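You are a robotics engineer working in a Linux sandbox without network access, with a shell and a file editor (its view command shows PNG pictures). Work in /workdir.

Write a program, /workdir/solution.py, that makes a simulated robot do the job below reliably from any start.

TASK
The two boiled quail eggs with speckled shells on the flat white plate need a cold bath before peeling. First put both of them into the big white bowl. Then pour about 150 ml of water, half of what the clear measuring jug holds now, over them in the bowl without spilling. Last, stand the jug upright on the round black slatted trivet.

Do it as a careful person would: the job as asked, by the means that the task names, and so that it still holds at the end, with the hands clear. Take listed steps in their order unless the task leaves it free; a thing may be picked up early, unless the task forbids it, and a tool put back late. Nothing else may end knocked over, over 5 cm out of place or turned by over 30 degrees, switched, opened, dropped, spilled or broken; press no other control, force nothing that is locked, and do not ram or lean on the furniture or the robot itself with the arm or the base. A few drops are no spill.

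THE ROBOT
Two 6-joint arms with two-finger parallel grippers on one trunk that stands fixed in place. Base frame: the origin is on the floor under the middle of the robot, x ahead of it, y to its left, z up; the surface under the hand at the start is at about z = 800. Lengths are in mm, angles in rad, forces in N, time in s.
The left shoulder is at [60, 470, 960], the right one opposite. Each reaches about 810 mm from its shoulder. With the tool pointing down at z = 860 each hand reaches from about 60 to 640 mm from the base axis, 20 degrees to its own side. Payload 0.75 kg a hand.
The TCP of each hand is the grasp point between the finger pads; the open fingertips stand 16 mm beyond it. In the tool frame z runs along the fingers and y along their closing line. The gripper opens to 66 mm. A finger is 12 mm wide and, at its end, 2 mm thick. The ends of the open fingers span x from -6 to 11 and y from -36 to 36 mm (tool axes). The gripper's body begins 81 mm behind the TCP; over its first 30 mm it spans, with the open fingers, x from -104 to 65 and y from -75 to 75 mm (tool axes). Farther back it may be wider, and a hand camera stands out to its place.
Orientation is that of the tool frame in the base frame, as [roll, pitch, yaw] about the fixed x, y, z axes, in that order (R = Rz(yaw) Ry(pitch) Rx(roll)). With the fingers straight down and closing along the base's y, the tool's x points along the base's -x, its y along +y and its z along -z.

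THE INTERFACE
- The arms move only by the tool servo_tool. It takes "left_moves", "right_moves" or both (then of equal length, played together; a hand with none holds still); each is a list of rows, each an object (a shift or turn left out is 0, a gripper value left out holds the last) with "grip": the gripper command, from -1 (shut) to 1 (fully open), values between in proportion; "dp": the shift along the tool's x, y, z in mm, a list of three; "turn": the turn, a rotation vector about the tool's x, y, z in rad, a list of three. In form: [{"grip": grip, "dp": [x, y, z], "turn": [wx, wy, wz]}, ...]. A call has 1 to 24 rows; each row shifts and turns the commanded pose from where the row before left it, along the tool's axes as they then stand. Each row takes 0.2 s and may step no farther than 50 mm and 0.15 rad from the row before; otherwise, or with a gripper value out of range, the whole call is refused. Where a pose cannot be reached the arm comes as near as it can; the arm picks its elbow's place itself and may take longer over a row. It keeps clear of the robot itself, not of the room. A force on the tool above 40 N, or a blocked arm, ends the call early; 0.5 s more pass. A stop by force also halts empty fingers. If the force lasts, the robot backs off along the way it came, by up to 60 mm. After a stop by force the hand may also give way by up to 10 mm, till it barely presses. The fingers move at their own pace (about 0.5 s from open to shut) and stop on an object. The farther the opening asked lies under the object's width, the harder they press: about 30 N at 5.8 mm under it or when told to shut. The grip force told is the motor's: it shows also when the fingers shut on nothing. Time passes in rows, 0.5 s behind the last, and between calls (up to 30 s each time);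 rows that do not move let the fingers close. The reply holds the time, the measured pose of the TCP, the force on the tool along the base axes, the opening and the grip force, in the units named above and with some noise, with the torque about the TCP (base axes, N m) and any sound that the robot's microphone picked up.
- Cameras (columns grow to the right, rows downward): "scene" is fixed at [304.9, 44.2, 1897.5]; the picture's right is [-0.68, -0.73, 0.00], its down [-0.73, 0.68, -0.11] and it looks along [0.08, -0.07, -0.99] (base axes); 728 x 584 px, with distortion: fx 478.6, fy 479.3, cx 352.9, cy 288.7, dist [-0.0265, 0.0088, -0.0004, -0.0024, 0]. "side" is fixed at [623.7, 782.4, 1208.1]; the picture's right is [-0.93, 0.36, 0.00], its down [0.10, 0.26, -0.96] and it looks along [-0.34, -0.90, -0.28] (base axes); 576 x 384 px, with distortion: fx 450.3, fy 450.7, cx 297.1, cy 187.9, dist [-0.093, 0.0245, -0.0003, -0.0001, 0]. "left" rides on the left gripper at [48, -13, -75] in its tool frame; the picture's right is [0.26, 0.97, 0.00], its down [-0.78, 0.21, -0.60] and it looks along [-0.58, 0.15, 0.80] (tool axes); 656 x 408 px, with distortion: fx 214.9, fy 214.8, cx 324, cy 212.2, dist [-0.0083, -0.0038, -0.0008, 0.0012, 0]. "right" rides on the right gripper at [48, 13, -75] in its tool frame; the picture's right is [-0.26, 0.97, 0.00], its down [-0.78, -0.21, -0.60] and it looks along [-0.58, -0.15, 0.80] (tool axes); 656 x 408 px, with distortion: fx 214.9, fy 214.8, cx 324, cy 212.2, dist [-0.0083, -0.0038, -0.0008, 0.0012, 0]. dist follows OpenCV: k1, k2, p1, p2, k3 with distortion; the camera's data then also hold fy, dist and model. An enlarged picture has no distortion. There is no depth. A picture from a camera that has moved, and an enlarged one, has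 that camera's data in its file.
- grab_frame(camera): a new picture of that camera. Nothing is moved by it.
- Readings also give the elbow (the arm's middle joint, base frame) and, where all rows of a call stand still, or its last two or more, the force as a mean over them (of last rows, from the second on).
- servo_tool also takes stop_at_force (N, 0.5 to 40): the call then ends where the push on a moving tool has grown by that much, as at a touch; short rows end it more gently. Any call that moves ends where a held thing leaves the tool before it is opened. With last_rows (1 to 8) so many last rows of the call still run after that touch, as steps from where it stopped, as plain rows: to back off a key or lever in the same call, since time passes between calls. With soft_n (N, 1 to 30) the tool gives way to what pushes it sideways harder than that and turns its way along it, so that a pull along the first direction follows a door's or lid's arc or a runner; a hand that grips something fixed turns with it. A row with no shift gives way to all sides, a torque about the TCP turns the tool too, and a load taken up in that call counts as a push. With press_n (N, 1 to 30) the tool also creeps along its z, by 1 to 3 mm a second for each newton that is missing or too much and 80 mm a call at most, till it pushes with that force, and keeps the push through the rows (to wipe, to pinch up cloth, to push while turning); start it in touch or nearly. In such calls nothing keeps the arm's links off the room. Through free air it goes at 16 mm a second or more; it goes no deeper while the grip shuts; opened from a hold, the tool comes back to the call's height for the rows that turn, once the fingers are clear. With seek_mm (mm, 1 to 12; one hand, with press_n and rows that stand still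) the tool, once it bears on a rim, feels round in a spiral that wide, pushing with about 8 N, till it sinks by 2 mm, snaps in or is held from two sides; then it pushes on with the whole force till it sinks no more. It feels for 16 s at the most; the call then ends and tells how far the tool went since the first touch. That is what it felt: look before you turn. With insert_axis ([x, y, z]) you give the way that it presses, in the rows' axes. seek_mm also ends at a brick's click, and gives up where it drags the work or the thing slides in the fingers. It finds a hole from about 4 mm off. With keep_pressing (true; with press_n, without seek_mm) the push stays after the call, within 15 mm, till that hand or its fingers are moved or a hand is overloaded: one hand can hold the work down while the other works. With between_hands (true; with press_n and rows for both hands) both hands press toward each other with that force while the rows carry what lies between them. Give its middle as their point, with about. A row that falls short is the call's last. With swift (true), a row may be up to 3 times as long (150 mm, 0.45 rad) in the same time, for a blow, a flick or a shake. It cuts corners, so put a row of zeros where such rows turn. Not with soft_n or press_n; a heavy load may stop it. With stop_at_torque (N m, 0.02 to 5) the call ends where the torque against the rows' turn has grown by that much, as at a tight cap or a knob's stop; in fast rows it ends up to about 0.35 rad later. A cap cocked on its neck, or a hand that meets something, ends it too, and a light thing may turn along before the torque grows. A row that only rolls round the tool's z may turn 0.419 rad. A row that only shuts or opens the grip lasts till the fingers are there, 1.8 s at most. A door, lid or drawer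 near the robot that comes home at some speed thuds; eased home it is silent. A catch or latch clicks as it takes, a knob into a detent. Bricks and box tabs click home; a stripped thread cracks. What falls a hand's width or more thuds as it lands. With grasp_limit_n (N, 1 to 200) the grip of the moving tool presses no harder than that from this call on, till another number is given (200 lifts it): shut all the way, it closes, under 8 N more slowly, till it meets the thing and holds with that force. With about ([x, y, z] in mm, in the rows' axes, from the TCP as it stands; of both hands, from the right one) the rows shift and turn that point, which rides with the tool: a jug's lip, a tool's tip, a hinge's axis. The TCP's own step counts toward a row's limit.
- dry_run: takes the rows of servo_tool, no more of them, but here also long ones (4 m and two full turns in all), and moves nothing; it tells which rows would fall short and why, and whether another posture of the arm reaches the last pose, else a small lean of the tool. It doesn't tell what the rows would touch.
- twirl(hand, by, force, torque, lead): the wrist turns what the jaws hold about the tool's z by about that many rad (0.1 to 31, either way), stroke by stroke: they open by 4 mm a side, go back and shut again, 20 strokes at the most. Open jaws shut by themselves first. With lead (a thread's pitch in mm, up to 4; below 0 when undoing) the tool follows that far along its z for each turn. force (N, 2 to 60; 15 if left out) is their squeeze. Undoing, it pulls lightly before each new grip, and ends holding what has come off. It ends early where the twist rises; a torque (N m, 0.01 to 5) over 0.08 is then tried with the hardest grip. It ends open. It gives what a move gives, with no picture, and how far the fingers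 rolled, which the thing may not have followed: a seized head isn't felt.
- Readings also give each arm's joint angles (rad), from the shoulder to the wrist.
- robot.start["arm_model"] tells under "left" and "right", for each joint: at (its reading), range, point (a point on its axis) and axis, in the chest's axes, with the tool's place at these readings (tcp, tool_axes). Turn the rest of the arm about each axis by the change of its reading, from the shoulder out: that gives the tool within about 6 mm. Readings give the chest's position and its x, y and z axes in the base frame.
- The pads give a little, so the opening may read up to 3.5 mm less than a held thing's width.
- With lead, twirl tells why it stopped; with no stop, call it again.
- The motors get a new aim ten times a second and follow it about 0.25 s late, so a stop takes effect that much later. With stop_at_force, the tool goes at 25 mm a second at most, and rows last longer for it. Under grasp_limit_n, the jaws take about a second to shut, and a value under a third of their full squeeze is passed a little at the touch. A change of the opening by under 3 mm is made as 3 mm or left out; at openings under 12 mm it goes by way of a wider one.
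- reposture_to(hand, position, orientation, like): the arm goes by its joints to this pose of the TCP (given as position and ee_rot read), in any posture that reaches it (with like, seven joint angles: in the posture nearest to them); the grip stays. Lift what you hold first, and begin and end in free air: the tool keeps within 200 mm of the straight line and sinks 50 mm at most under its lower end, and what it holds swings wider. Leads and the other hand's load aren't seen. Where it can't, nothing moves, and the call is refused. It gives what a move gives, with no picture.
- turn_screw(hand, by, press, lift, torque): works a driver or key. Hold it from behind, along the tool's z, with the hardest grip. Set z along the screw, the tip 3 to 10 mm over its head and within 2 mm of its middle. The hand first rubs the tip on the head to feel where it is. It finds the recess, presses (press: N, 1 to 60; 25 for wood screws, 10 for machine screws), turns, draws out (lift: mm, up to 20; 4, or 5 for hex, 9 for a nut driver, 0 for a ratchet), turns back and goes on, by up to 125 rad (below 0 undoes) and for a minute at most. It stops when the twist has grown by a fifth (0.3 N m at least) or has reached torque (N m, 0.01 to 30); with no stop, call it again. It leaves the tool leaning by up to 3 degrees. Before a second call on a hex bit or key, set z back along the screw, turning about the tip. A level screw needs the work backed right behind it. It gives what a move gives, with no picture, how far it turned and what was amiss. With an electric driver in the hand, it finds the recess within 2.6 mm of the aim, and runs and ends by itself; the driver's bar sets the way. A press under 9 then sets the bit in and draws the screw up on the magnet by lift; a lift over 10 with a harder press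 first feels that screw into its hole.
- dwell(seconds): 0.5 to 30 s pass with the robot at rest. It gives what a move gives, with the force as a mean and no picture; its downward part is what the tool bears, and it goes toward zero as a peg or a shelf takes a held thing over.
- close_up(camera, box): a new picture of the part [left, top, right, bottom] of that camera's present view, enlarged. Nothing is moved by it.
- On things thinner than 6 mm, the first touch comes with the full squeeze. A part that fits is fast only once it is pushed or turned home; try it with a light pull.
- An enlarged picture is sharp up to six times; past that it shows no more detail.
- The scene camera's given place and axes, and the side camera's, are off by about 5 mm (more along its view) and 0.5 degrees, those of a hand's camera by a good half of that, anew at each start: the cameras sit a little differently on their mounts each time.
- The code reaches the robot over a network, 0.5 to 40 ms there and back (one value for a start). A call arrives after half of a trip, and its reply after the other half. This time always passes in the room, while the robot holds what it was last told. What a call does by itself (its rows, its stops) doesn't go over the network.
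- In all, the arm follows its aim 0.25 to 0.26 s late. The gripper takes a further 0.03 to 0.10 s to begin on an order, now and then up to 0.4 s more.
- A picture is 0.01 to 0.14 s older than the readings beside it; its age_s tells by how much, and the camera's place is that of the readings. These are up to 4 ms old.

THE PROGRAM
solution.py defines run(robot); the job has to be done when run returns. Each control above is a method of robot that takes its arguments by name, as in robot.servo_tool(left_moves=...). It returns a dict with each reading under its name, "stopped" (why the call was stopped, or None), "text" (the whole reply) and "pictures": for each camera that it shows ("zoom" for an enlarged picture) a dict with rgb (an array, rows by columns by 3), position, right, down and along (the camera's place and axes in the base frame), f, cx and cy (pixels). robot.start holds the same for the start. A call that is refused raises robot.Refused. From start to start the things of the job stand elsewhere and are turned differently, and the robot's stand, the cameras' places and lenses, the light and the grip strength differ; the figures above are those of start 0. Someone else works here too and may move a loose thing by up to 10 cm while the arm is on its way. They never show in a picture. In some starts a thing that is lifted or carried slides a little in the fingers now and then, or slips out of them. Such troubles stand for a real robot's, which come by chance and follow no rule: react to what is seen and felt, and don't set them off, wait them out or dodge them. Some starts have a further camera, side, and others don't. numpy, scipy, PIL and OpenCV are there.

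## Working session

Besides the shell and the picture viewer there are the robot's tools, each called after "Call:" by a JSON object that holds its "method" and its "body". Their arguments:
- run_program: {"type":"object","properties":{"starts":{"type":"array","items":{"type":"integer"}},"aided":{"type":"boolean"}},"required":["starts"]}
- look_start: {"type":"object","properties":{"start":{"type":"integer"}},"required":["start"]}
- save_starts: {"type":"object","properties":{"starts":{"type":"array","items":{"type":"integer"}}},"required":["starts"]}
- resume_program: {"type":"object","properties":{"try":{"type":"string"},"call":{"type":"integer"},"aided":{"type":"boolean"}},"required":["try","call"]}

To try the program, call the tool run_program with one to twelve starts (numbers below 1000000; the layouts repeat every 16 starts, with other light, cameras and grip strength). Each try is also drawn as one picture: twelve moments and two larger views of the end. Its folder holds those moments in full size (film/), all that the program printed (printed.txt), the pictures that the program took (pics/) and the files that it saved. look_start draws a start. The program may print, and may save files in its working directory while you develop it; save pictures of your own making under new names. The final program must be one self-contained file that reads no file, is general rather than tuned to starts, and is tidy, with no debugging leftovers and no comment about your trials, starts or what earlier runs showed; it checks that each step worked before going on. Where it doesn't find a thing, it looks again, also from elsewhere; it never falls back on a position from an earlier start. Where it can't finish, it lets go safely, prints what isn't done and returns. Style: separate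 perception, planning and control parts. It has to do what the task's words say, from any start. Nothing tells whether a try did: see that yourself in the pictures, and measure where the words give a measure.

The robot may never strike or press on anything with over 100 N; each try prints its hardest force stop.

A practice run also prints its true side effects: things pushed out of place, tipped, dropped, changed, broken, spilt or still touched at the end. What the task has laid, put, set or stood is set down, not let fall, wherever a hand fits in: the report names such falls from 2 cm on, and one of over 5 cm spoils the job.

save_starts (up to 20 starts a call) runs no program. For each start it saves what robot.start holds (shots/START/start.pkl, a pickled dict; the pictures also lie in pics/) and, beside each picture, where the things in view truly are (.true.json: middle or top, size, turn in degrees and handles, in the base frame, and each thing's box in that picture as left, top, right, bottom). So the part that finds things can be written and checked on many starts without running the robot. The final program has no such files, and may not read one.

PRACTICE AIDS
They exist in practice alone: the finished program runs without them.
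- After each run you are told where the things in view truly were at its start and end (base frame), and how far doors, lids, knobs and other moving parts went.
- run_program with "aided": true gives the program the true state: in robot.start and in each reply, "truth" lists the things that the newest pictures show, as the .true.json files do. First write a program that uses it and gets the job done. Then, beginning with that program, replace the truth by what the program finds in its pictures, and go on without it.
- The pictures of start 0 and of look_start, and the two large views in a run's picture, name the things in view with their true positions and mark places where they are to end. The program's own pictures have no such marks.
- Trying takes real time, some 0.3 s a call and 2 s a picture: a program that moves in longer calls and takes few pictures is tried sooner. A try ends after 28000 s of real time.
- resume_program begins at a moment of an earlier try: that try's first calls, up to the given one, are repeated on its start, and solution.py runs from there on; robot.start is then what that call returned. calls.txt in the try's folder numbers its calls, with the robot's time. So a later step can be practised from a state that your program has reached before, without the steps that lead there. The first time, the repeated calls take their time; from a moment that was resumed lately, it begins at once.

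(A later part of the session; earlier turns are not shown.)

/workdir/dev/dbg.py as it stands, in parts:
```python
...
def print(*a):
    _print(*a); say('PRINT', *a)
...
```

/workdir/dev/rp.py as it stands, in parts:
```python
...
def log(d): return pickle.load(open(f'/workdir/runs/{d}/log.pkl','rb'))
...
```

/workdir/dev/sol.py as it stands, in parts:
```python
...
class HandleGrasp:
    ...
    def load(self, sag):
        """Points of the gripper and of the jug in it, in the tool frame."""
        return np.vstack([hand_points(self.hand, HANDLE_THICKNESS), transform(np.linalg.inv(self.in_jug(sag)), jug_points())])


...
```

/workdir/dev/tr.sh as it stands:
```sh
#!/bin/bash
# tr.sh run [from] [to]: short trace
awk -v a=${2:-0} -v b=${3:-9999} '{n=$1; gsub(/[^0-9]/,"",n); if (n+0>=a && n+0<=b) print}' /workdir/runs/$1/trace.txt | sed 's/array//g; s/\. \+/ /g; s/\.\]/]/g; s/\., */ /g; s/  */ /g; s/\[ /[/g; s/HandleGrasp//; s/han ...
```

Call:
{"method": "run_program", "body": {"starts": [48,49,50,51,52,53,54,55,56,57,58,63], "aided": true}}

```text
start 48: the program ran to its end; ended at 225 s after 175 calls; force stops 0; side effects: none; picture: runs/023_start48/film.png
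truly, at the start (base frame, mm): quail egg middle [441.0, 195.0, 819.0], turned -128.0 degrees; serving bowl middle [363.0, -56.0, 850.0], turned 1.0 degrees; quail egg middle [364.0, 260.0, 819.0], turned 88.0 degrees; measuring jug middle [290.0, -310.0, 872.0], turned -90.0 degrees; trivet middle [651.0, -71.0, 809.0], turned -152.0 degrees; side plate middle [380.0, 200.0, 810.0], turned -90.0 degrees; cup of peas middle [530.0, -340.0, 838.0], turned -90.0 degrees; right burner knob middle [539.0, 332.0, 851.0], turned to 0.0 degrees (shut 0.0, open 160.0)
truly, at the end (base frame, mm): quail egg middle [345.0, -54.0, 821.0], turned -26.0 degrees; serving bowl middle [363.0, -56.0, 850.0], turned 1.0 degrees; quail egg middle [377.0, -79.0, 821.0], turned -77.0 degrees; measuring jug middle [644.0, -69.0, 890.0], turned 169.0 degrees; trivet middle [651.0, -71.0, 809.0], turned -152.0 degrees
truly, parts that move: right burner knob turns from 0 (shut) to 160 (open) degrees: 0 at the start, 0 to 0 on the way, 0 at the end; top counter unit drawer slides from 0 (shut) to 475 (open) mm: 0 at the start, 0 to 0 on the way, 0 at the end; dial turns from 0 (shut) to 355 (open) degrees: 0 at the start, 0 to 0 on the way, 0 at the end
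Done, with about 154 ml in the bowl.

start 49: the program ran to its end; ended at 383 s after 263 calls; force stops 0; side effects: none; picture: runs/023_start49/film.png
truly, at the start (base frame, mm): quail egg middle [402.0, 376.0, 819.0], turned -61.0 degrees; serving bowl middle [370.0, 160.0, 850.0], turned -90.0 degrees; quail egg middle [340.0, 392.0, 819.0], turned -142.0 degrees; measuring jug middle [359.0, -106.0, 872.0], turned 118.0 degrees; trivet middle [616.0, 128.0, 809.0], turned -1.0 degrees; side plate middle [380.0, 400.0, 810.0], turned -90.0 degrees; right burner knob middle [539.0, 532.0, 851.0], turned to 0.0 degrees (shut 0.0, open 160.0)
truly, at the end (base frame, mm): quail egg middle [386.0, 177.0, 821.0], turned 143.0 degrees; serving bowl middle [370.0, 160.0, 850.0], turned -90.0 degrees; quail egg middle [356.0, 140.0, 821.0], turned -43.0 degrees; measuring jug middle [599.0, 113.0, 890.0], turned -101.0 degrees; trivet middle [616.0, 128.0, 809.0], turned -1.0 degrees
truly, parts that move: right burner knob turns from 0 (shut) to 160 (open) degrees: 0 at the start, 0 to 0 on the way, 0 at the end; dial turns from 0 (shut) to 355 (open) degrees: 0 at the start, 0 to 0 on the way, 0 at the end
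Looking again, because the jug is not to be seen where it was.
Done, with about 155 ml in the bowl.

start 50: the program ran to its end; ended at 216 s after 167 calls; force stops 0; side effects: none; picture: runs/023_start50/film.png
truly, at the start (base frame, mm): quail egg middle [407.0, 80.0, 819.0], turned 60.0 degrees; serving bowl middle [370.0, -140.0, 850.0], turned -90.0 degrees; quail egg middle [343.0, 127.0, 819.0], turned -122.0 degrees; measuring jug middle [338.0, -384.0, 872.0], turned -104.0 degrees; trivet middle [638.0, -173.0, 809.0], turned -49.0 degrees; side plate middle [380.0, 100.0, 810.0], turned -90.0 degrees; cup of peas middle [530.0, -440.0, 838.0], turned -90.0 degrees; right burner knob middle [539.0, 232.0, 851.0], turned to 0.0 degrees (shut 0.0, open 160.0)
truly, at the end (base frame, mm): quail egg middle [372.0, -174.0, 821.0], turned -50.0 degrees; serving bowl middle [370.0, -140.0, 850.0], turned -90.0 degrees; quail egg middle [374.0, -132.0, 821.0], turned -135.0 degrees; measuring jug middle [624.0, -172.0, 890.0], turned -169.0 degrees; trivet middle [638.0, -173.0, 809.0], turned -49.0 degrees
truly, parts that move: right burner knob turns from 0 (shut) to 160 (open) degrees: 0 at the start, 0 to 0 on the way, 0 at the end; dial turns from 0 (shut) to 355 (open) degrees: 0 at the start, 0 to 0 on the way, 0 at the end
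Done, with about 143 ml in the bowl.

start 51: the program ran to its end; ended at 208 s after 157 calls; force stops 0; side effects: none; picture: runs/023_start51/film.png
truly, at the start (base frame, mm): quail egg middle [486.0, 242.0, 819.0], turned -40.0 degrees; serving bowl middle [420.0, 10.0, 850.0], turned -90.0 degrees; quail egg middle [390.0, 213.0, 819.0], turned 86.0 degrees; measuring jug middle [396.0, -295.0, 872.0], turned 46.0 degrees; trivet middle [674.0, -79.0, 809.0], turned 8.0 degrees; side plate middle [430.0, 250.0, 810.0], turned -90.0 degrees
truly, at the end (base frame, mm): quail egg middle [442.0, -22.0, 821.0], turned -55.0 degrees; serving bowl middle [420.0, 10.0, 850.0], turned -90.0 degrees; quail egg middle [408.0, 31.0, 821.0], turned 126.0 degrees; measuring jug middle [660.0, -66.0, 890.0], turned 172.0 degrees; trivet middle [674.0, -79.0, 809.0], turned 8.0 degrees
truly, parts that move: right burner knob turns from 0 (shut) to 160 (open) degrees: 0 at the start, 0 to 0 on the way, 0 at the end; top counter unit drawer slides from 0 (shut) to 475 (open) mm: 0 at the start, 0 to 0 on the way, 0 at the end; dial turns from 0 (shut) to 355 (open) degrees: 0 at the start, 0 to 0 on the way, 0 at the end
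Done, with about 145 ml in the bowl.

start 52: the program ran to its end; ended at 212 s after 163 calls; force stops 0; side effects: none; picture: runs/023_start52/film.png
truly, at the start (base frame, mm): quail egg middle [392.0, 219.0, 819.0], turned -23.0 degrees; serving bowl middle [370.0, -40.0, 850.0], turned -90.0 degrees; quail egg middle [389.0, 155.0, 819.0], turned -176.0 degrees; measuring jug middle [333.0, -348.0, 872.0], turned -69.0 degrees; trivet middle [621.0, -143.0, 809.0], turned 76.0 degrees; side plate middle [380.0, 200.0, 810.0], turned -90.0 degrees; cup of peas middle [530.0, -340.0, 838.0], turned -90.0 degrees; right burner knob middle [539.0, 332.0, 851.0], turned to 0.0 degrees (shut 0.0, open 160.0)
truly, at the end (base frame, mm): quail egg middle [396.0, -68.0, 821.0], turned -66.0 degrees; serving bowl middle [370.0, -40.0, 850.0], turned -90.0 degrees; quail egg middle [360.0, -14.0, 821.0], turned -78.0 degrees; measuring jug middle [617.0, -150.0, 890.0], turned -121.0 degrees; trivet middle [621.0, -143.0, 809.0], turned 76.0 degrees
truly, parts that move: right burner knob turns from 0 (shut) to 160 (open) degrees: 0 at the start, 0 to 0 on the way, 0 at the end; top counter unit drawer slides from 0 (shut) to 475 (open) mm: 0 at the start, 0 to 0 on the way, 0 at the end; dial turns from 0 (shut) to 355 (open) degrees: 0 at the start, 0 to 0 on the way, 0 at the end
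Done, with about 146 ml in the bowl.

start 53: the program ran to its end; ended at 291 s after 206 calls; force stops 0; side effects: none; picture: runs/023_start53/film.png
truly, at the start (base frame, mm): quail egg middle [428.0, 355.0, 819.0], turned -76.0 degrees; serving bowl middle [370.0, 110.0, 850.0], turned -90.0 degrees; quail egg middle [358.0, 334.0, 819.0], turned 119.0 degrees; measuring jug middle [370.0, -164.0, 872.0], turned -13.0 degrees; trivet middle [659.0, 102.0, 809.0], turned 96.0 degrees; side plate middle [380.0, 350.0, 810.0], turned -90.0 degrees; right burner knob middle [539.0, 482.0, 851.0], turned to 0.0 degrees (shut 0.0, open 160.0)
truly, at the end (base frame, mm): quail egg middle [373.0, 128.0, 821.0], turned -80.0 degrees; serving bowl middle [370.0, 110.0, 850.0], turned -90.0 degrees; quail egg middle [352.0, 93.0, 821.0], turned -48.0 degrees; measuring jug middle [647.0, 104.0, 890.0], turned -172.0 degrees; trivet middle [659.0, 102.0, 809.0], turned 96.0 degrees
truly, parts that move: right burner knob turns from 0 (shut) to 160 (open) degrees: 0 at the start, 0 to 0 on the way, 0 at the end; dial turns from 0 (shut) to 355 (open) degrees: 0 at the start, 0 to 0 on the way, 0 at the end
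Done, with about 149 ml in the bowl.

start 54: the program ran to its end; ended at 212 s after 158 calls; force stops 0; side effects: none; picture: runs/023_start54/film.png
truly, at the start (base frame, mm): quail egg middle [434.0, 87.0, 819.0], turned -112.0 degrees; serving bowl middle [370.0, -140.0, 850.0], turned -90.0 degrees; quail egg middle [352.0, 136.0, 819.0], turned -176.0 degrees; measuring jug middle [334.0, -424.0, 872.0], turned -19.0 degrees; trivet middle [694.0, -186.0, 809.0], turned -12.0 degrees; side plate middle [380.0, 100.0, 810.0], turned -90.0 degrees; cup of peas middle [530.0, -440.0, 838.0], turned -90.0 degrees; right burner knob middle [539.0, 232.0, 851.0], turned to 0.0 degrees (shut 0.0, open 160.0)
truly, at the end (base frame, mm): quail egg middle [350.0, -131.0, 822.0], turned -117.0 degrees; serving bowl middle [370.0, -140.0, 850.0], turned -90.0 degrees; quail egg middle [385.0, -168.0, 821.0], turned 126.0 degrees; measuring jug middle [686.0, -204.0, 890.0], turned -115.0 degrees; trivet middle [694.0, -186.0, 809.0], turned -12.0 degrees
truly, parts that move: right burner knob turns from 0 (shut) to 160 (open) degrees: 0 at the start, 0 to 0 on the way, 0 at the end; dial turns from 0 (shut) to 355 (open) degrees: 0 at the start, 0 to 0 on the way, 0 at the end
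Done, with about 153 ml in the bowl.

start 55: the program ran to its end; ended at 225 s after 171 calls; force stops 0; side effects: none; picture: runs/023_start55/film.png
truly, at the start (base frame, mm): quail egg middle [379.0, 195.0, 819.0], turned -173.0 degrees; serving bowl middle [370.0, -40.0, 850.0], turned -90.0 degrees; quail egg middle [327.0, 177.0, 819.0], turned -141.0 degrees; measuring jug middle [336.0, -295.0, 872.0], turned 100.0 degrees; trivet middle [598.0, -108.0, 809.0], turned -1.0 degrees; side plate middle [380.0, 200.0, 810.0], turned -90.0 degrees; right burner knob middle [539.0, 332.0, 851.0], turned to 0.0 degrees (shut 0.0, open 160.0); cup of peas middle [530.0, -340.0, 838.0], turned -90.0 degrees
truly, at the end (base frame, mm): quail egg middle [392.0, -70.0, 821.0], turned -60.0 degrees; serving bowl middle [370.0, -40.0, 850.0], turned -90.0 degrees; quail egg middle [356.0, -20.0, 821.0], turned 124.0 degrees; measuring jug middle [587.0, -104.0, 890.0], turned -161.0 degrees; trivet middle [598.0, -108.0, 809.0], turned -1.0 degrees
truly, parts that move: right burner knob turns from 0 (shut) to 160 (open) degrees: 0 at the start, 0 to 0 on the way, 0 at the end; top counter unit drawer slides from 0 (shut) to 475 (open) mm: 0 at the start, 0 to 0 on the way, 0 at the end; dial turns from 0 (shut) to 355 (open) degrees: 0 at the start, 0 to 0 on the way, 0 at the end
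Done, with about 146 ml in the bowl.

start 56: the program ran to its end; ended at 311 s after 223 calls; force stops 1, the hardest at 50 N; side effects: none; picture: runs/023_start56/film.png
truly, at the start (base frame, mm): quail egg middle [422.0, 126.0, 819.0], turned -101.0 degrees; serving bowl middle [370.0, -140.0, 850.0], turned -90.0 degrees; quail egg middle [372.0, 114.0, 819.0], turned -139.0 degrees; measuring jug middle [337.0, -433.0, 872.0], turned -20.0 degrees; trivet middle [692.0, -216.0, 809.0], turned -4.0 degrees; side plate middle [380.0, 100.0, 810.0], turned -90.0 degrees; right burner knob middle [539.0, 232.0, 851.0], turned to 0.0 degrees (shut 0.0, open 160.0)
truly, at the end (base frame, mm): quail egg middle [365.0, -137.0, 821.0], turned 74.0 degrees; serving bowl middle [370.0, -140.0, 850.0], turned -90.0 degrees; quail egg middle [383.0, -178.0, 821.0], turned -129.0 degrees; measuring jug middle [677.0, -214.0, 890.0], turned 149.0 degrees; trivet middle [692.0, -216.0, 809.0], turned -4.0 degrees
truly, parts that move: right burner knob turns from 0 (shut) to 160 (open) degrees: 0 at the start, 0 to 0 on the way, 0 at the end; dial turns from 0 (shut) to 355 (open) degrees: 0 at the start, 0 to 0 on the way, 0 at the end
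Looking again, because the right arm was stopped.
Done, with about 153 ml in the bowl.

start 57: the program ran to its end; ended at 215 s after 166 calls; force stops 0; side effects: none; picture: runs/023_start57/film.png
truly, at the start (base frame, mm): quail egg middle [325.0, 271.0, 819.0], turned -81.0 degrees; serving bowl middle [370.0, 60.0, 850.0], turned -90.0 degrees; quail egg middle [394.0, 243.0, 819.0], turned 32.0 degrees; measuring jug middle [362.0, -239.0, 872.0], turned 149.0 degrees; trivet middle [620.0, 20.0, 809.0], turned 0.0 degrees; side plate middle [380.0, 300.0, 810.0], turned -90.0 degrees; cup of peas middle [530.0, -240.0, 838.0], turned -90.0 degrees; right burner knob middle [539.0, 432.0, 851.0], turned to 0.0 degrees (shut 0.0, open 160.0)
truly, at the end (base frame, mm): quail egg middle [352.0, 39.0, 821.0], turned -46.0 degrees; serving bowl middle [370.0, 60.0, 850.0], turned -90.0 degrees; quail egg middle [365.0, 89.0, 821.0], turned 88.0 degrees; measuring jug middle [608.0, 24.0, 890.0], turned 179.0 degrees; trivet middle [620.0, 20.0, 809.0], turned 0.0 degrees
truly, parts that move: right burner knob turns from 0 (shut) to 160 (open) degrees: 0 at the start, 0 to 0 on the way, 0 at the end; dial turns from 0 (shut) to 355 (open) degrees: 0 at the start, 0 to 0 on the way, 0 at the end
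Done, with about 151 ml in the bowl.

start 58: the program ran to its end; ended at 460 s after 540 calls; force stops 0; side effects: jug tipped; spilled 280 ml or g; jug is still touched; something was spilt; picture: runs/023_start58/film.png
truly, at the start (base frame, mm): quail egg middle [363.0, 50.0, 819.0], turned -19.0 degrees; serving bowl middle [370.0, -140.0, 850.0], turned -90.0 degrees; quail egg middle [381.0, 140.0, 819.0], turned 51.0 degrees; measuring jug middle [370.0, -455.0, 872.0], turned -91.0 degrees; trivet middle [694.0, -188.0, 809.0], turned -65.0 degrees; side plate middle [380.0, 100.0, 810.0], turned -90.0 degrees; right burner knob middle [539.0, 232.0, 851.0], turned to 0.0 degrees (shut 0.0, open 160.0); cup of peas middle [530.0, -440.0, 838.0], turned -90.0 degrees
truly, at the end (base frame, mm): quail egg middle [343.0, -127.0, 821.0], turned 37.0 degrees; serving bowl middle [370.0, -140.0, 850.0], turned -90.0 degrees; quail egg middle [383.0, -178.0, 821.0], turned -83.0 degrees; measuring jug middle [25.0, -250.0, 881.0], turned -97.0 degrees; trivet middle [694.0, -188.0, 809.0], turned -65.0 degrees
truly, parts that move: right burner knob turns from 0 (shut) to 160 (open) degrees: 0 at the start, 0 to 0 on the way, 0 at the end; left burner knob turns from 0 (shut) to 160 (open) degrees: 0 at the start, 0 to 0 on the way, 0 at the end; top counter unit drawer slides from 0 (shut) to 475 (open) mm: 0 at the start, 0 to 0 on the way, 0 at the end
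Looking again, because the jug is not to be seen where it was.
Looking again, because the right arm was stopped.
Looking again, because the right arm was stopped.
Looking again, because not everything could be found.
Looking again, because not everything could be found.
Looking again, because not everything could be found.
Looking again, because not everything could be found.
Looking again, because not everything could be found.
Not done: the water is not poured; the jug is not on the trivet

start 63: the program ran to its end; ended at 219 s after 165 calls; force stops 0; side effects: none; picture: runs/023_start63/film.png
truly, at the start (base frame, mm): quail egg middle [415.0, 275.0, 819.0], turned -144.0 degrees; serving bowl middle [370.0, 10.0, 850.0], turned -90.0 degrees; quail egg middle [358.0, 301.0, 819.0], turned 112.0 degrees; measuring jug middle [365.0, -242.0, 872.0], turned -146.0 degrees; trivet middle [628.0, -37.0, 809.0], turned -7.0 degrees; side plate middle [380.0, 250.0, 810.0], turned -90.0 degrees; cup of peas middle [530.0, -290.0, 838.0], turned -90.0 degrees
truly, at the end (base frame, mm): quail egg middle [358.0, 26.0, 821.0], turned -53.0 degrees; serving bowl middle [370.0, 10.0, 850.0], turned -90.0 degrees; quail egg middle [394.0, -13.0, 821.0], turned -58.0 degrees; measuring jug middle [630.0, -47.0, 890.0], turned -87.0 degrees; trivet middle [628.0, -37.0, 809.0], turned -7.0 degrees
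truly, parts that move: right burner knob turns from 0 (shut) to 160 (open) degrees: 0 at the start, 0 to 0 on the way, 0 at the end; top counter unit drawer slides from 0 (shut) to 475 (open) mm: 0 at the start, 0 to 0 on the way, 0 at the end; dial turns from 0 (shut) to 355 (open) degrees: 0 at the start, 0 to 0 on the way, 0 at the end
Done, with about 154 ml in the bowl.
```

```bash
cd /workdir/dev; ./tr.sh 023_start58 70 200
```

```text
[74] SURVEY bowl [367 -136 898] plate [377 108 818] trivet [695 -183 818] jug [369 -440 800] 89 eggs [([383 -174]), ([342 -123])] cups 2
[74] PLAN 1.57 ('right', side=-1, pitch=0.87, skew=0.0, flip=False) pour 75 rest [695 -183 818] 70 h 935.0
[78] PRINT AGAIN the jug is not to be seen where it was.
[85] SURVEY bowl [367 -136 898] plate [377 108 818] trivet [695 -183 818] jug [369 -440 800] 89 eggs [([383 -174]), ([342 -123])] cups 2
[85] PLAN 2.73 ('right', side=-1, pitch=0.87, skew=0.0, flip=False) pour 90 rest [695 -183 818] 70 h 935.0
[89] error right [1.7 -8.3 -1.6] [-3.3 0.5 3.6] at [249 -539 1072]
[89] content 294
[90] reach [318 -533 1019] miss [0.6 -0.5 -4.7] [-0 0.9 -0.1] lag [0 -0 -4] w 29.1
[92] reach [318 -533 929] miss [0.3 -0.7 2.9] [-0.7 -0.3 0.3] lag [-2 -1 -4] w 29.1
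[93] error right [1.4 -6.9 -5 ] [-2.9 -0 3.7] at [318 -531 923]
[93] content 287
[96] reach [366 -534 889] miss [1.2 0.5 -0.3] [0.1 -0.2 0.5] lag [3 -2 0] w 28.5
[98] closed 8.6
[99] reach [366 -534 924] miss [4.6 -4.5 -0.5] [-0.4 -1.5 -0.7] lag [4 -4 12] w 9.6
[100] STOP stopped in row 3 (right hand): the held thing left the tool; the commanded pose is now the measured one
[100] PRINT AGAIN the right arm was stopped.
[107] SURVEY bowl [367 -136 898] plate [377 108 818] trivet [695 -183 818] jug [391 -463 800] 107 eggs [([383 -174]), ([342 -123])] cups 2
[107] PLAN 1.11 ('right', side=-1, pitch=0.87, skew=0.0, flip=False) pour 75 rest [695 -183 818] 70 h 935.0
[111] error right [1.2 -2.1 -6.6] [-3.6 -1.1 2.2] at [305 -590 1065]
[111] content 287
[112] reach [371 -568 1019] miss [1.1 1.5 -2 ] [0.5 0.5 -0.2] lag [1 1 -2] w 28.2
[114] reach [371 -568 929] miss [-1.4 -0.3 1.1] [-0.1 0.1 -0 ] lag [-2 1 -4] w 28.2
[115] error right [-0.4 -2.5 -6.3] [-3.1 -0.5 2.3] at [371 -568 928]
[115] content 286
[118] reach [417 -554 889] miss [-0.5 0.6 -0.6] [-0.2 -0.2 0.6] lag [1 0 -1] w 27.8
[120] closed 9.6
[121] reach [417 -554 924] miss [3.9 -0.8 3.1] [0.5 -1.7 -0.9] lag [3 -1 14] w 10.6
[122] STOP stopped in row 7 (right hand): the held thing left the tool; the commanded pose is now the measured one
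[122] PRINT AGAIN the right arm was stopped.
[149] error left [0 0.7 0.1] [0.5 0.2 -0.4] at [419 363 1102]
[161] error left [-4.5 10.6 -7 ] [-0.5 -0.2 0.1] at [333 226 1093]
[173] error left [4.2 19.5 -3.2] [-1 1.2 0.4] at [202 139 1095]
[199] error right [-4.2 12.2 -5.5] [0.1 -1.1 0.1] at [335 -201 1094]
```

View /workdir/runs/023_start58/film.png

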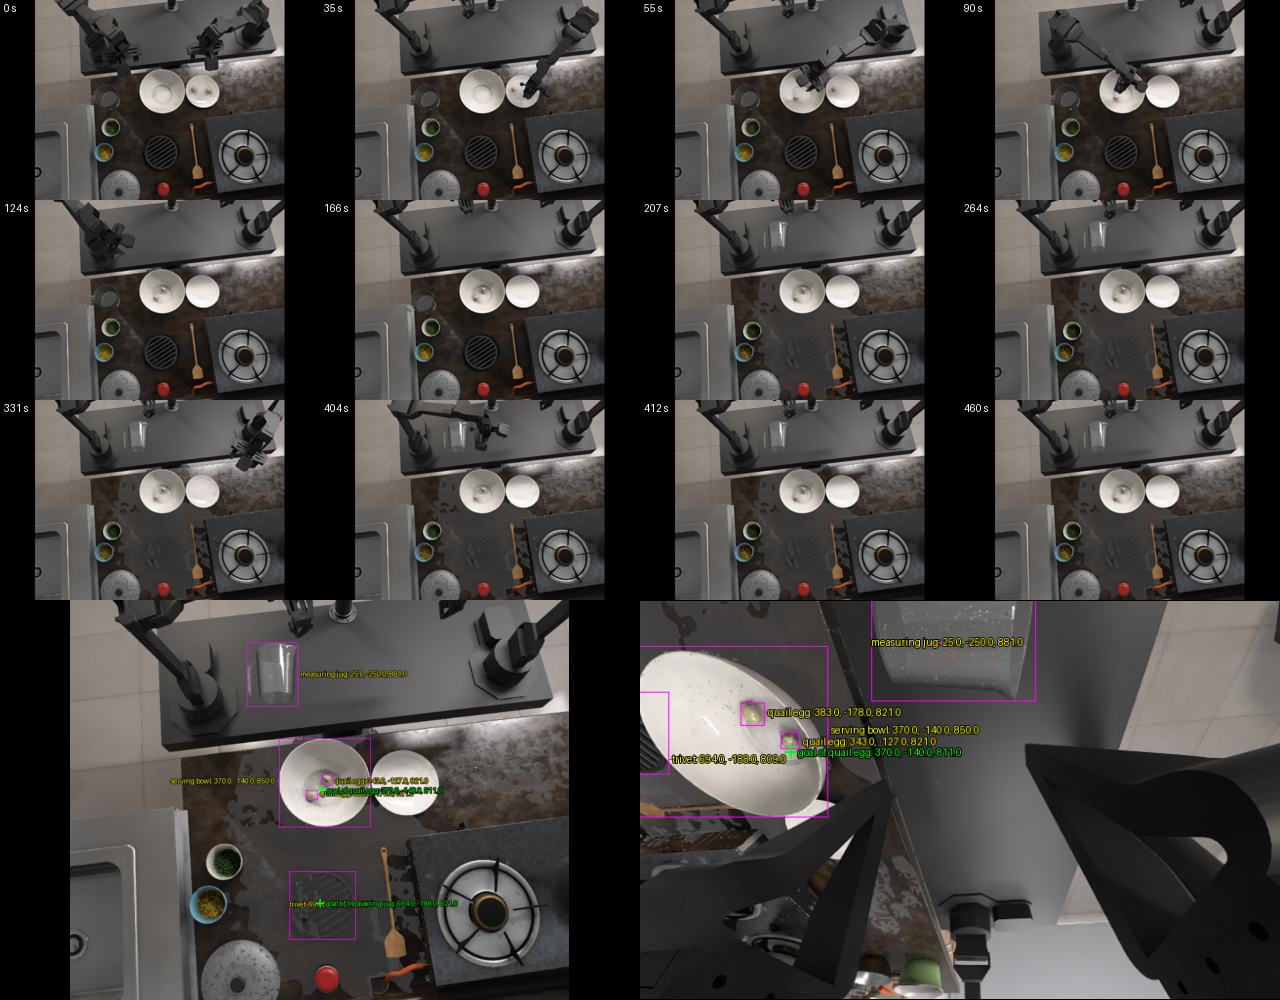

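```bash
cd /workdir/dev; cat > lg.py <<'E'
import pickle,sys,numpy as np
np.set_printoptions(precision=1,suppress=True,linewidth=220)
run,hand,a,b=sys.argv[1],sys.argv[2],int(sys.argv[3]),int(sys.argv[4])
L=[x for x in pickle.load(open(f'/workdir/runs/{run}/log.pkl','rb')) if not x[0].startswith('mark')]
for i in range(a,b+1):
    n,kw,r=L[i]
    t=[x for x in r.get('truth',[]) if 'jug' in x['name']]
    rows=kw.get(hand+'_moves')
    s=f"{i} {n} t={r.get('time')} "
    if rows: s+=f"rows {len(rows)} grip {rows[0].get('grip')} "
    if hand+'_position' in r: s+=f"pos {np.array(r[hand+'_position'])} rot {np.degrees(r[hand+'_ee_rot'])} F {np.array(r[hand+'_force'])} T {r[hand+'_wrist_torque']} w {r[hand+'_grip_width']} g {r[hand+'_gripper_force']}"
    if t: s+=f" | jug {np.array(t[0]['centre'])} yaw {t[0]['yaw']} tilt {t[0].get('tilt')}"
    print(s, r.get('stopped') or '')
    for l in r.get('text','').split('\n'):
        if 'sound' in l or 'heard' in l: print('    ',l)
E
python lg.py 023_start58 right 92 128; grep -n "" ../runs/023_start58/calls.txt | sed -n 96,126p | cut -c1-200
```

```text
92 servo_tool t=149.4 rows 1 grip None pos [ 316.2 -524.3  928. ] rot [173.8  49.7 170.3] F [7.2 0.  1.9] T [0.03, 0.0, -0.14] w 29.1 g 0.1 | jug [ 370. -455.  872.] yaw -91.0 tilt 0 
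93 grab_frame t=None  | jug [ 370. -455.  872.] yaw -91.0 tilt 0 
94 servo_tool t=151.1 rows 3 grip None pos [ 328.9 -523.7  913.4] rot [174.3  49.3 170.5] F [-10.6  -0.2  -0.9] T [0.22, -0.12, 0.31] w 29.1 g 0.1 | jug [ 370. -455.  872.] yaw -91.0 tilt 0 
95 servo_tool t=152.2 rows 3 grip None pos [ 346.7 -526.9  903.5] rot [175.4  49.3 171.3] F [-11.1   2.2   1. ] T [-0.02, 0.03, 0.03] w 29.1 g 0.0 | jug [ 370. -455.  872.] yaw -91.0 tilt 0 
96 servo_tool t=153.3 rows 3 grip None pos [ 362.9 -527.8  894.6] rot [175.8  49.4 171.6] F [-10.5   2.    4.1] T [-0.07, 0.38, -0.1] w 28.5 g 0.1 | jug [ 372. -454.  873.] yaw -89.0 tilt 0 
97 servo_tool t=154.3 rows 1 grip -1.0 pos [ 364.1 -526.3  894.9] rot [175.6  49.2 172.1] F [-8.2  4.4  1.7] T [0.01, 0.14, -0.16] w 8.6 g 21.1 | jug [ 373. -448.  873.] yaw -89.0 tilt 0 
98 dwell t=155.3 pos [ 364.3 -526.3  895. ] rot [175.7  49.2 172.3] F [-7.   4.5  1.8] T [0.02, 0.13, -0.1] w 8.6 g 20.9 | jug [ 373. -448.  873.] yaw -89.0 tilt 0 
99 servo_tool t=157.4 rows 8 grip None pos [ 359.5 -522.8  929.8] rot [167.5  47.5 166.5] F [  3.7   2.9 -10.6] T [-0.41, 0.04, -0.31] w 9.6 g 21.1 | jug [ 376. -453.  887.] yaw -93.0 tilt 16 
100 servo_tool t=158.9 rows 7 grip None pos [ 362.1 -526.7  961.1] rot [166.7  48.1 165. ] F [-1.8  1.3 -1.7] T [-0.12, -0.11, -0.22] w 0.0 g 16.0 | jug [ 395. -481.  872.] yaw -73.0 tilt 0 stopped in row 3 (right hand): the held thing left the tool; the commanded pose is now the measured one
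101 servo_tool t=164.3 rows 24 grip None pos [ 124.9 -183.  1109.4] rot [170.2  16.3 -98.1] F [-2.7 -9.2 -8.2] T [0.36, -0.07, -0.05] w 0.0 g 16.9 | jug [ 396. -478.  872.] yaw -73.0 tilt 0 
102 servo_tool t=166.2 rows 7 grip None pos [  34.8 -182.5 1126.7] rot [-179.4   -0.6  -85.2] F [  2.  -10.9  -9.2] T [0.38, 0.1, 0.06] w 0.0 g 17.0 | jug [ 396. -478.  872.] yaw -73.0 tilt 0 
103 grab_frame t=None  | jug [ 396. -478.  872.] yaw -73.0 tilt 0 
104 close_up t=None  | jug [ 396. -478.  872.] yaw -73.0 tilt 0 
105 close_up t=None  | jug [ 396. -478.  872.] yaw -73.0 tilt 0 
106 close_up t=None  | jug [ 396. -478.  872.] yaw -73.0 tilt 0 
107 close_up t=None  | jug [ 396. -478.  872.] yaw -73.0 tilt 0 
108 servo_tool t=173.1 rows 1 grip -0.1515151515151515 pos [  34.  -182.2 1127.4] rot [-179.3   -0.7  -85. ] F [ 0.6 -3.5 -0.3] T [-0.14, 0.08, -0.01] w 28.2 g 0.1 | jug [ 396. -478.  872.] yaw -73.0 tilt 0 
109 servo_tool t=178.4 rows 24 grip None pos [ 307.1 -355.9 1081.5] rot [ 163.2   24.9 -130. ] F [10.9  1.3  5.8] T [-0.17, 0.36, 0.15] w 28.2 g 0.1 | jug [ 396. -478.  872.] yaw -73.0 tilt 0 
110 servo_tool t=182.2 rows 16 grip None pos [ 303.7 -587.4 1072. ] rot [ 178.5   49.7 -163.8] F [ 5.5 -9.4  5.3] T [0.18, 0.23, 0.33] w 28.2 g 0.1 | jug [ 396. -478.  872.] yaw -73.0 tilt 0 
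111 grab_frame t=None  | jug [ 396. -478.  872.] yaw -73.0 tilt 0 
112 servo_tool t=186.4 rows 4 grip None pos [ 369.2 -567.5 1027.9] rot [ 175.2   50.1 -168.8] F [-3.5 -1.9  5.5] T [0.13, 0.19, 0.41] w 28.2 g 0.0 | jug [ 396. -478.  872.] yaw -73.0 tilt 0 
113 servo_tool t=188.0 rows 5 grip None pos [ 372.6 -566.1  940. ] rot [ 174.5   49.8 -169.6] F [-2.  -2.3  6.9] T [0.25, 0.01, 0.35] w 28.2 g 0.0 | jug [ 396. -478.  872.] yaw -73.0 tilt 0 
114 servo_tool t=188.7 rows 1 grip None pos [ 371.7 -565.7  934.8] rot [ 174.2   49.8 -169.8] F [2.1 1.6 6.3] T [-0.27, 0.13, -0.16] w 28.2 g 0.1 | jug [ 396. -478.  872.] yaw -73.0 tilt 0 
115 grab_frame t=None  | jug [ 396. -478.  872.] yaw -73.0 tilt 0 
116 servo_tool t=190.4 rows 3 grip None pos [ 383.3 -560.2  917.9] rot [ 173.1   49.6 -170.7] F [-8.3  2.8  3.5] T [0.21, -0.03, 0.37] w 28.2 g 0.1 | jug [ 396. -478.  872.] yaw -73.0 tilt 0 
117 servo_tool t=191.7 rows 3 grip None pos [ 400.8 -555.8  907.6] rot [ 174.8   49.9 -169.4] F [-8.1  2.1  1.4] T [0.15, -0.1, 0.35] w 28.2 g 0.0 | jug [ 396. -478.  872.] yaw -73.0 tilt 0 
118 servo_tool t=192.8 rows 3 grip None pos [ 417.8 -552.5  896.2] rot [ 174.7   49.9 -170.1] F [-11.2   1.7   4.9] T [0.27, -0.13, 0.39] w 27.8 g 0.0 | jug [ 397. -477.  873.] yaw -72.0 tilt 0 
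119 servo_tool t=193.8 rows 1 grip -1.0 pos [ 419.6 -552.   896. ] rot [ 175.1   50.2 -169.7] F [-4.9  2.7  5.6] T [0.08, 0.28, 0.07] w 9.6 g 21.1 | jug [ 397. -476.  873.] yaw -71.0 tilt 0 
120 dwell t=194.8 pos [ 419.7 -552.   896. ] rot [ 175.1   50.2 -169.6] F [-4.9  2.9  6.5] T [0.04, 0.26, 0.03] w 9.6 g 21.1 | jug [ 398. -476.  873.] yaw -71.0 tilt 0 
121 servo_tool t=196.9 rows 8 grip None pos [ 413.4 -551.1  927.5] rot [ 167.5   47.8 -174. ] F [  2.9   1.5 -16.4] T [-0.66, -0.14, -0.35] w 10.6 g 20.8 | jug [ 397. -475.  897.] yaw -74.0 tilt 5 
122 servo_tool t=199.5 rows 7 grip None pos [ 418.8 -553.6 1033.7] rot [ 165.5   49.8 -177.4] F [2.2 0.9 1.3] T [-0.24, 0.05, -0.15] w 0.0 g 16.8 | jug [  24. -252.  882.] yaw -97.0 tilt 87 stopped in row 7 (right hand): the held thing left the tool; the commanded pose is now the measured one
123 servo_tool t=204.9 rows 24 grip None pos [ 181.4 -180.6 1084.5] rot [ 167.1   10.7 -102.7] F [-5.5 -9.2 -8.6] T [0.38, -0.15, -0.08] w 0.0 g 15.8 | jug [  25. -250.  881.] yaw -97.0 tilt 86 
124 servo_tool t=207.4 rows 10 grip None pos [  34.8 -180.9 1125.8] rot [-179.5   -0.7  -85.1] F [  1.7 -11.5  -9.1] T [0.33, 0.09, 0.06] w 0.0 g 16.2 | jug [  25. -250.  881.] yaw -97.0 tilt 86 
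125 grab_frame t=None  | jug [  25. -250.  881.] yaw -97.0 tilt 86 
126 close_up t=None  | jug [  25. -250.  881.] yaw -97.0 tilt 86 
127 close_up t=None  | jug [  25. -250.  881.] yaw -97.0 tilt 86 
128 close_up t=None  | jug [  25. -250.  881.] yaw -97.0 tilt 86 
96:96 153.3 s servo_tool
97:97 154.3 s servo_tool
98:98 155.3 s dwell
99:99 157.4 s servo_tool
100:100 158.9 s servo_tool
101:101 164.3 s servo_tool
102:102 166.2 s servo_tool
103:103 166.2 s grab_frame
104:104 168.3 s close_up
105:105 168.8 s close_up
106:106 169.2 s close_up
107:107 169.3 s close_up
108:108 173.1 s servo_tool
109:109 178.4 s servo_tool
110:110 182.2 s servo_tool
111:111 182.2 s grab_frame
112:112 186.4 s servo_tool
113:113 188.0 s servo_tool
114:114 188.7 s servo_tool
115:115 188.7 s grab_frame
116:116 190.4 s servo_tool
117:117 191.7 s servo_tool
118:118 192.8 s servo_tool
119:119 193.8 s servo_tool
120:120 194.8 s dwell
121:121 196.9 s servo_tool
122:122 199.5 s servo_tool
123:123 204.9 s servo_tool
124:124 207.4 s servo_tool
125:125 207.4 s grab_frame
126:126 209.3 s close_up
```

```bash
cd /workdir/dev; python - <<'E'
import pickle
L=[x for x in pickle.load(open('/workdir/runs/023_start58/log.pkl','rb')) if not x[0].startswith('mark')]
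for i in (99,100,121,122,123): print(i,L[i][2]['text'],'\n')
print(L[122][2]['truth'])
E
ls ../runs/023_start58/film ../runs/023_start58/pics | head -70; cat v.py
```

```text
99 time: 157.4
left_position: [32.3, 183.2, 1130.8]
left_ee_rot: [3.128, 0.005, 1.485]
left_force: [0.8, -0.7, 0.2]
left_wrist_torque: [0.0, 0.03, -0.02]
left_grip_width: 37.8
left_gripper_force: 0.1
left_joint angles: [1.677, -0.215, 0.0, 1.567, -0.014, 1.785, 0.017]
left_elbow: [61.1, 475.9, 1265.8]
right_position: [359.5, -522.8, 929.8]
right_ee_rot: [2.924, 0.829, 2.906]
right_force: [3.7, 2.9, -10.6]
right_wrist_torque: [-0.41, 0.04, -0.31]
right_grip_width: 9.6
right_gripper_force: 21.1
right_joint angles: [-0.387, -0.407, 0.0, 2.697, 1.415, 0.333, -1.515]
right_elbow: [1.0, -445.9, 1259.0]
right joints allow a turn about the tool's z of: [4.538, -1.571]
chest position: [-0.0, -0.0, 959.9]
chest axes: [[1.0, 0.0, 0.0], [0.0, 1.0, 0.0], [0.0, 0.0, 1.0]] 

100 time: 158.9
left_position: [32.3, 183.2, 1130.8]
left_ee_rot: [3.128, 0.005, 1.485]
left_force: [-0.3, -3.6, 4.4]
left_wrist_torque: [0.27, -0.01, 0.0]
left_grip_width: 37.8
left_gripper_force: 0.0
left_joint angles: [1.677, -0.215, 0.0, 1.567, -0.014, 1.785, 0.017]
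left_elbow: [61.1, 475.9, 1265.8]
right_position: [362.1, -526.7, 961.1]
right_ee_rot: [2.909, 0.839, 2.88]
right_force: [-1.8, 1.3, -1.7]
right_wrist_torque: [-0.12, -0.11, -0.22]
right_grip_width: 0.0
right_gripper_force: 16.0
right_joint angles: [-0.4, -0.492, 0.0, 2.632, 1.073, 0.382, -1.14]
right_elbow: [-21.9, -435.0, 1252.9]
right joints allow a turn about the tool's z of: [4.189, -1.92]
chest position: [-0.0, -0.0, 959.9]
chest axes: [[1.0, 0.0, 0.0], [0.0, 1.0, 0.0], [0.0, 0.0, 1.0]]
stopped in row 3 (right hand): the held thing left the tool; the commanded pose is now the measured one 

121 time: 196.9
left_position: [32.4, 183.4, 1130.3]
left_ee_rot: [3.128, 0.005, 1.487]
left_force: [-0.9, -1.2, -0.1]
left_wrist_torque: [0.06, 0.01, 0.0]
left_grip_width: 37.8
left_gripper_force: 0.0
left_joint angles: [1.677, -0.216, 0.0, 1.571, -0.014, 1.782, 0.019]
left_elbow: [61.1, 475.9, 1265.8]
right_position: [413.4, -551.1, 927.5]
right_ee_rot: [2.923, 0.834, -3.037]
right_force: [2.9, 1.5, -16.4]
right_wrist_torque: [-0.66, -0.14, -0.35]
right_grip_width: 10.6
right_gripper_force: 20.8
right_joint angles: [-0.576, -0.077, 0.0, 2.4, 1.278, 0.707, -1.763]
right_elbow: [91.1, -490.0, 1264.0]
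right joints allow a turn about the tool's z of: [4.712, -1.222]
chest position: [0.1, -0.1, 959.9]
chest axes: [[1.0, 0.0, -0.0001], [0.0, 1.0, 0.0001], [0.0001, -0.0001, 1.0]] 

122 time: 199.5
left_position: [32.4, 183.4, 1130.4]
left_ee_rot: [3.128, 0.005, 1.487]
left_force: [-1.4, -0.5, 0.7]
left_wrist_torque: [0.02, -0.01, 0.02]
left_grip_width: 37.8
left_gripper_force: 0.2
left_joint angles: [1.677, -0.216, 0.0, 1.571, -0.014, 1.782, 0.019]
left_elbow: [61.1, 475.9, 1265.8]
right_position: [418.8, -553.6, 1033.7]
right_ee_rot: [2.889, 0.869, -3.096]
right_force: [2.2, 0.9, 1.3]
right_wrist_torque: [-0.24, 0.05, -0.15]
right_grip_width: 0.0
right_gripper_force: 16.8
right_joint angles: [-0.581, -0.278, 0.0, 2.211, 0.983, 0.871, -1.283]
right_elbow: [39.0, -456.1, 1265.0]
right joints allow a turn about the tool's z of: [4.189, -1.745]
chest position: [-0.0, -0.0, 959.9]
chest axes: [[1.0, 0.0, 0.0], [0.0, 1.0, 0.0], [0.0, 0.0, 1.0]]
stopped in row 7 (right hand): the held thing left the tool; the commanded pose is now the measured one 

123 time: 204.9
left_position: [32.4, 183.4, 1130.4]
left_ee_rot: [3.128, 0.007, 1.487]
left_force: [-0.7, -0.8, 0.5]
left_wrist_torque: [0.01, -0.04, 0.01]
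left_grip_width: 37.8
left_gripper_force: 0.1
left_joint angles: [1.677, -0.216, 0.0, 1.571, -0.014, 1.782, 0.019]
left_elbow: [61.1, 475.9, 1265.8]
right_position: [181.4, -180.6, 1084.5]
right_ee_rot: [2.916, 0.187, -1.792]
right_force: [-5.5, -9.2, -8.6]
right_wrist_torque: [0.38, -0.15, -0.08]
right_grip_width: 0.0
right_gripper_force: 15.8
right_joint angles: [0.998, -0.227, 0.0, 1.765, 0.276, 1.51, -0.375]
right_elbow: [54.9, -477.9, 1266.0]
right joints allow a turn about the tool's z of: [3.316, -2.618]
chest position: [-0.0, -0.0, 959.9]
chest axes: [[1.0, 0.0, 0.0], [0.0, 1.0, 0.0], [0.0, 0.0, 1.0]] 

[{'name': 'quail egg', 'centre': [343.0, -127.0, 821.0], 'size': [34.0, 27.0, 27.0], 'yaw': 37.0, 'tilt': 33, 'foot_top_z': [800.0, 842.0]}, {'name': 'serving bowl', 'centre': [370.0, -140.0, 850.0], 'size': [250.0, 246.0, 100.0], 'yaw': -90.0, 'tilt': 0, 'foot_top_z': [800.0, 900.0]}, {'name': 'quail egg', 'centre': [383.0, -178.0, 821.0], 'size': [34.0, 27.0, 27.0], 'yaw': -83.0, 'tilt': 21, 'foot_top_z': [802.0, 840.0]}, {'name': 'measuring jug', 'centre': [24.0, -252.0, 882.0], 'size': [173.0, 120.0, 145.0], 'yaw': -97.0, 'tilt': 87, 'foot_top_z': [783.0, 980.0], 'handles': [[9.0, -321.0, 843.0]]}, {'name': 'trivet', 'centre': [694.0, -188.0, 809.0], 'size': [180.0, 180.0, 18.0], 'yaw': -65.0, 'tilt': 0, 'foot_top_z': [800.0, 818.0]}, {'name': 'cup of peas', 'centre': [549.0, -434.0, 838.0], 'size': [96.0, 94.0, 75.0], 'yaw': -112.0, 'tilt': 0, 'foot_top_z': [800.0, 875.0]}, {'name': 'cup of sweetcorn', 'centre': [655.0, -485.0, 838.0], 'size': [96.0, 94.0, 75.0], 'yaw': -90.0, 'tilt': 0, 'foot_top_z': [800.0, 875.0]}]
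../runs/023_start58/film:
00_0s.png
01_35s.png
02_55s.png
03_90s.png
04_124s.png
05_166s.png
06_207s.png
07_264s.png
08_331s.png
09_404s.png
10_412s.png
11_460s.png

../runs/023_start58/pics:
000_left.json
000_left.png
000_right.json
000_right.png
000_scene.json
000_scene.png
000_side.json
000_side.png
004_scene.json
004_scene.png
005_zoom.json
005_zoom.png
006_zoom.json
006_zoom.png
007_zoom.json
007_zoom.png
008_zoom.json
008_zoom.png
014_left.json
014_left.png
017_left.json
017_left.png
029_left.json
029_left.png
032_scene.json
032_scene.png
045_scene.json
045_scene.png
046_zoom.json
046_zoom.png
047_zoom.json
047_zoom.png
048_zoom.json
048_zoom.png
049_zoom.json
049_zoom.png
053_right.json
053_right.png
057_right.json
057_right.png
070_right.json
070_right.png
074_scene.json
074_scene.png
085_scene.json
085_scene.png
086_zoom.json
086_zoom.png
087_zoom.json
087_zoom.png
088_zoom.json
088_zoom.png
089_zoom.json
089_zoom.png
094_right.json
from rp import *
import sys
"v.py run cols W H n1 n2 ... : pictures by call number"
def calls(L): return [x for x in L if not x[0].startswith('mark')]
if __name__=='__main__':
    ims=[]
    cols,W,Hh=map(int,sys.argv[1:4])
    for a in sys.argv[4:]:
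        if not a.isdigit(): C=calls(log(a)); run=a; continue
        p=list(C[int(a)][2]['pictures'].values())[0]; im=np.ascontiguousarray(p['rgb'][...,::-1]); cv2.putText(im,f'{run} {a}',(5,20),0,.6,(0,255,255),1); ims.append(im)
    mont(ims,'m.png',cols,W,Hh)
```

```bash
cd /workdir/dev; python v.py 2 820 510 023_start58 78 89 93 115 111 106
```

```text
(no output)
```

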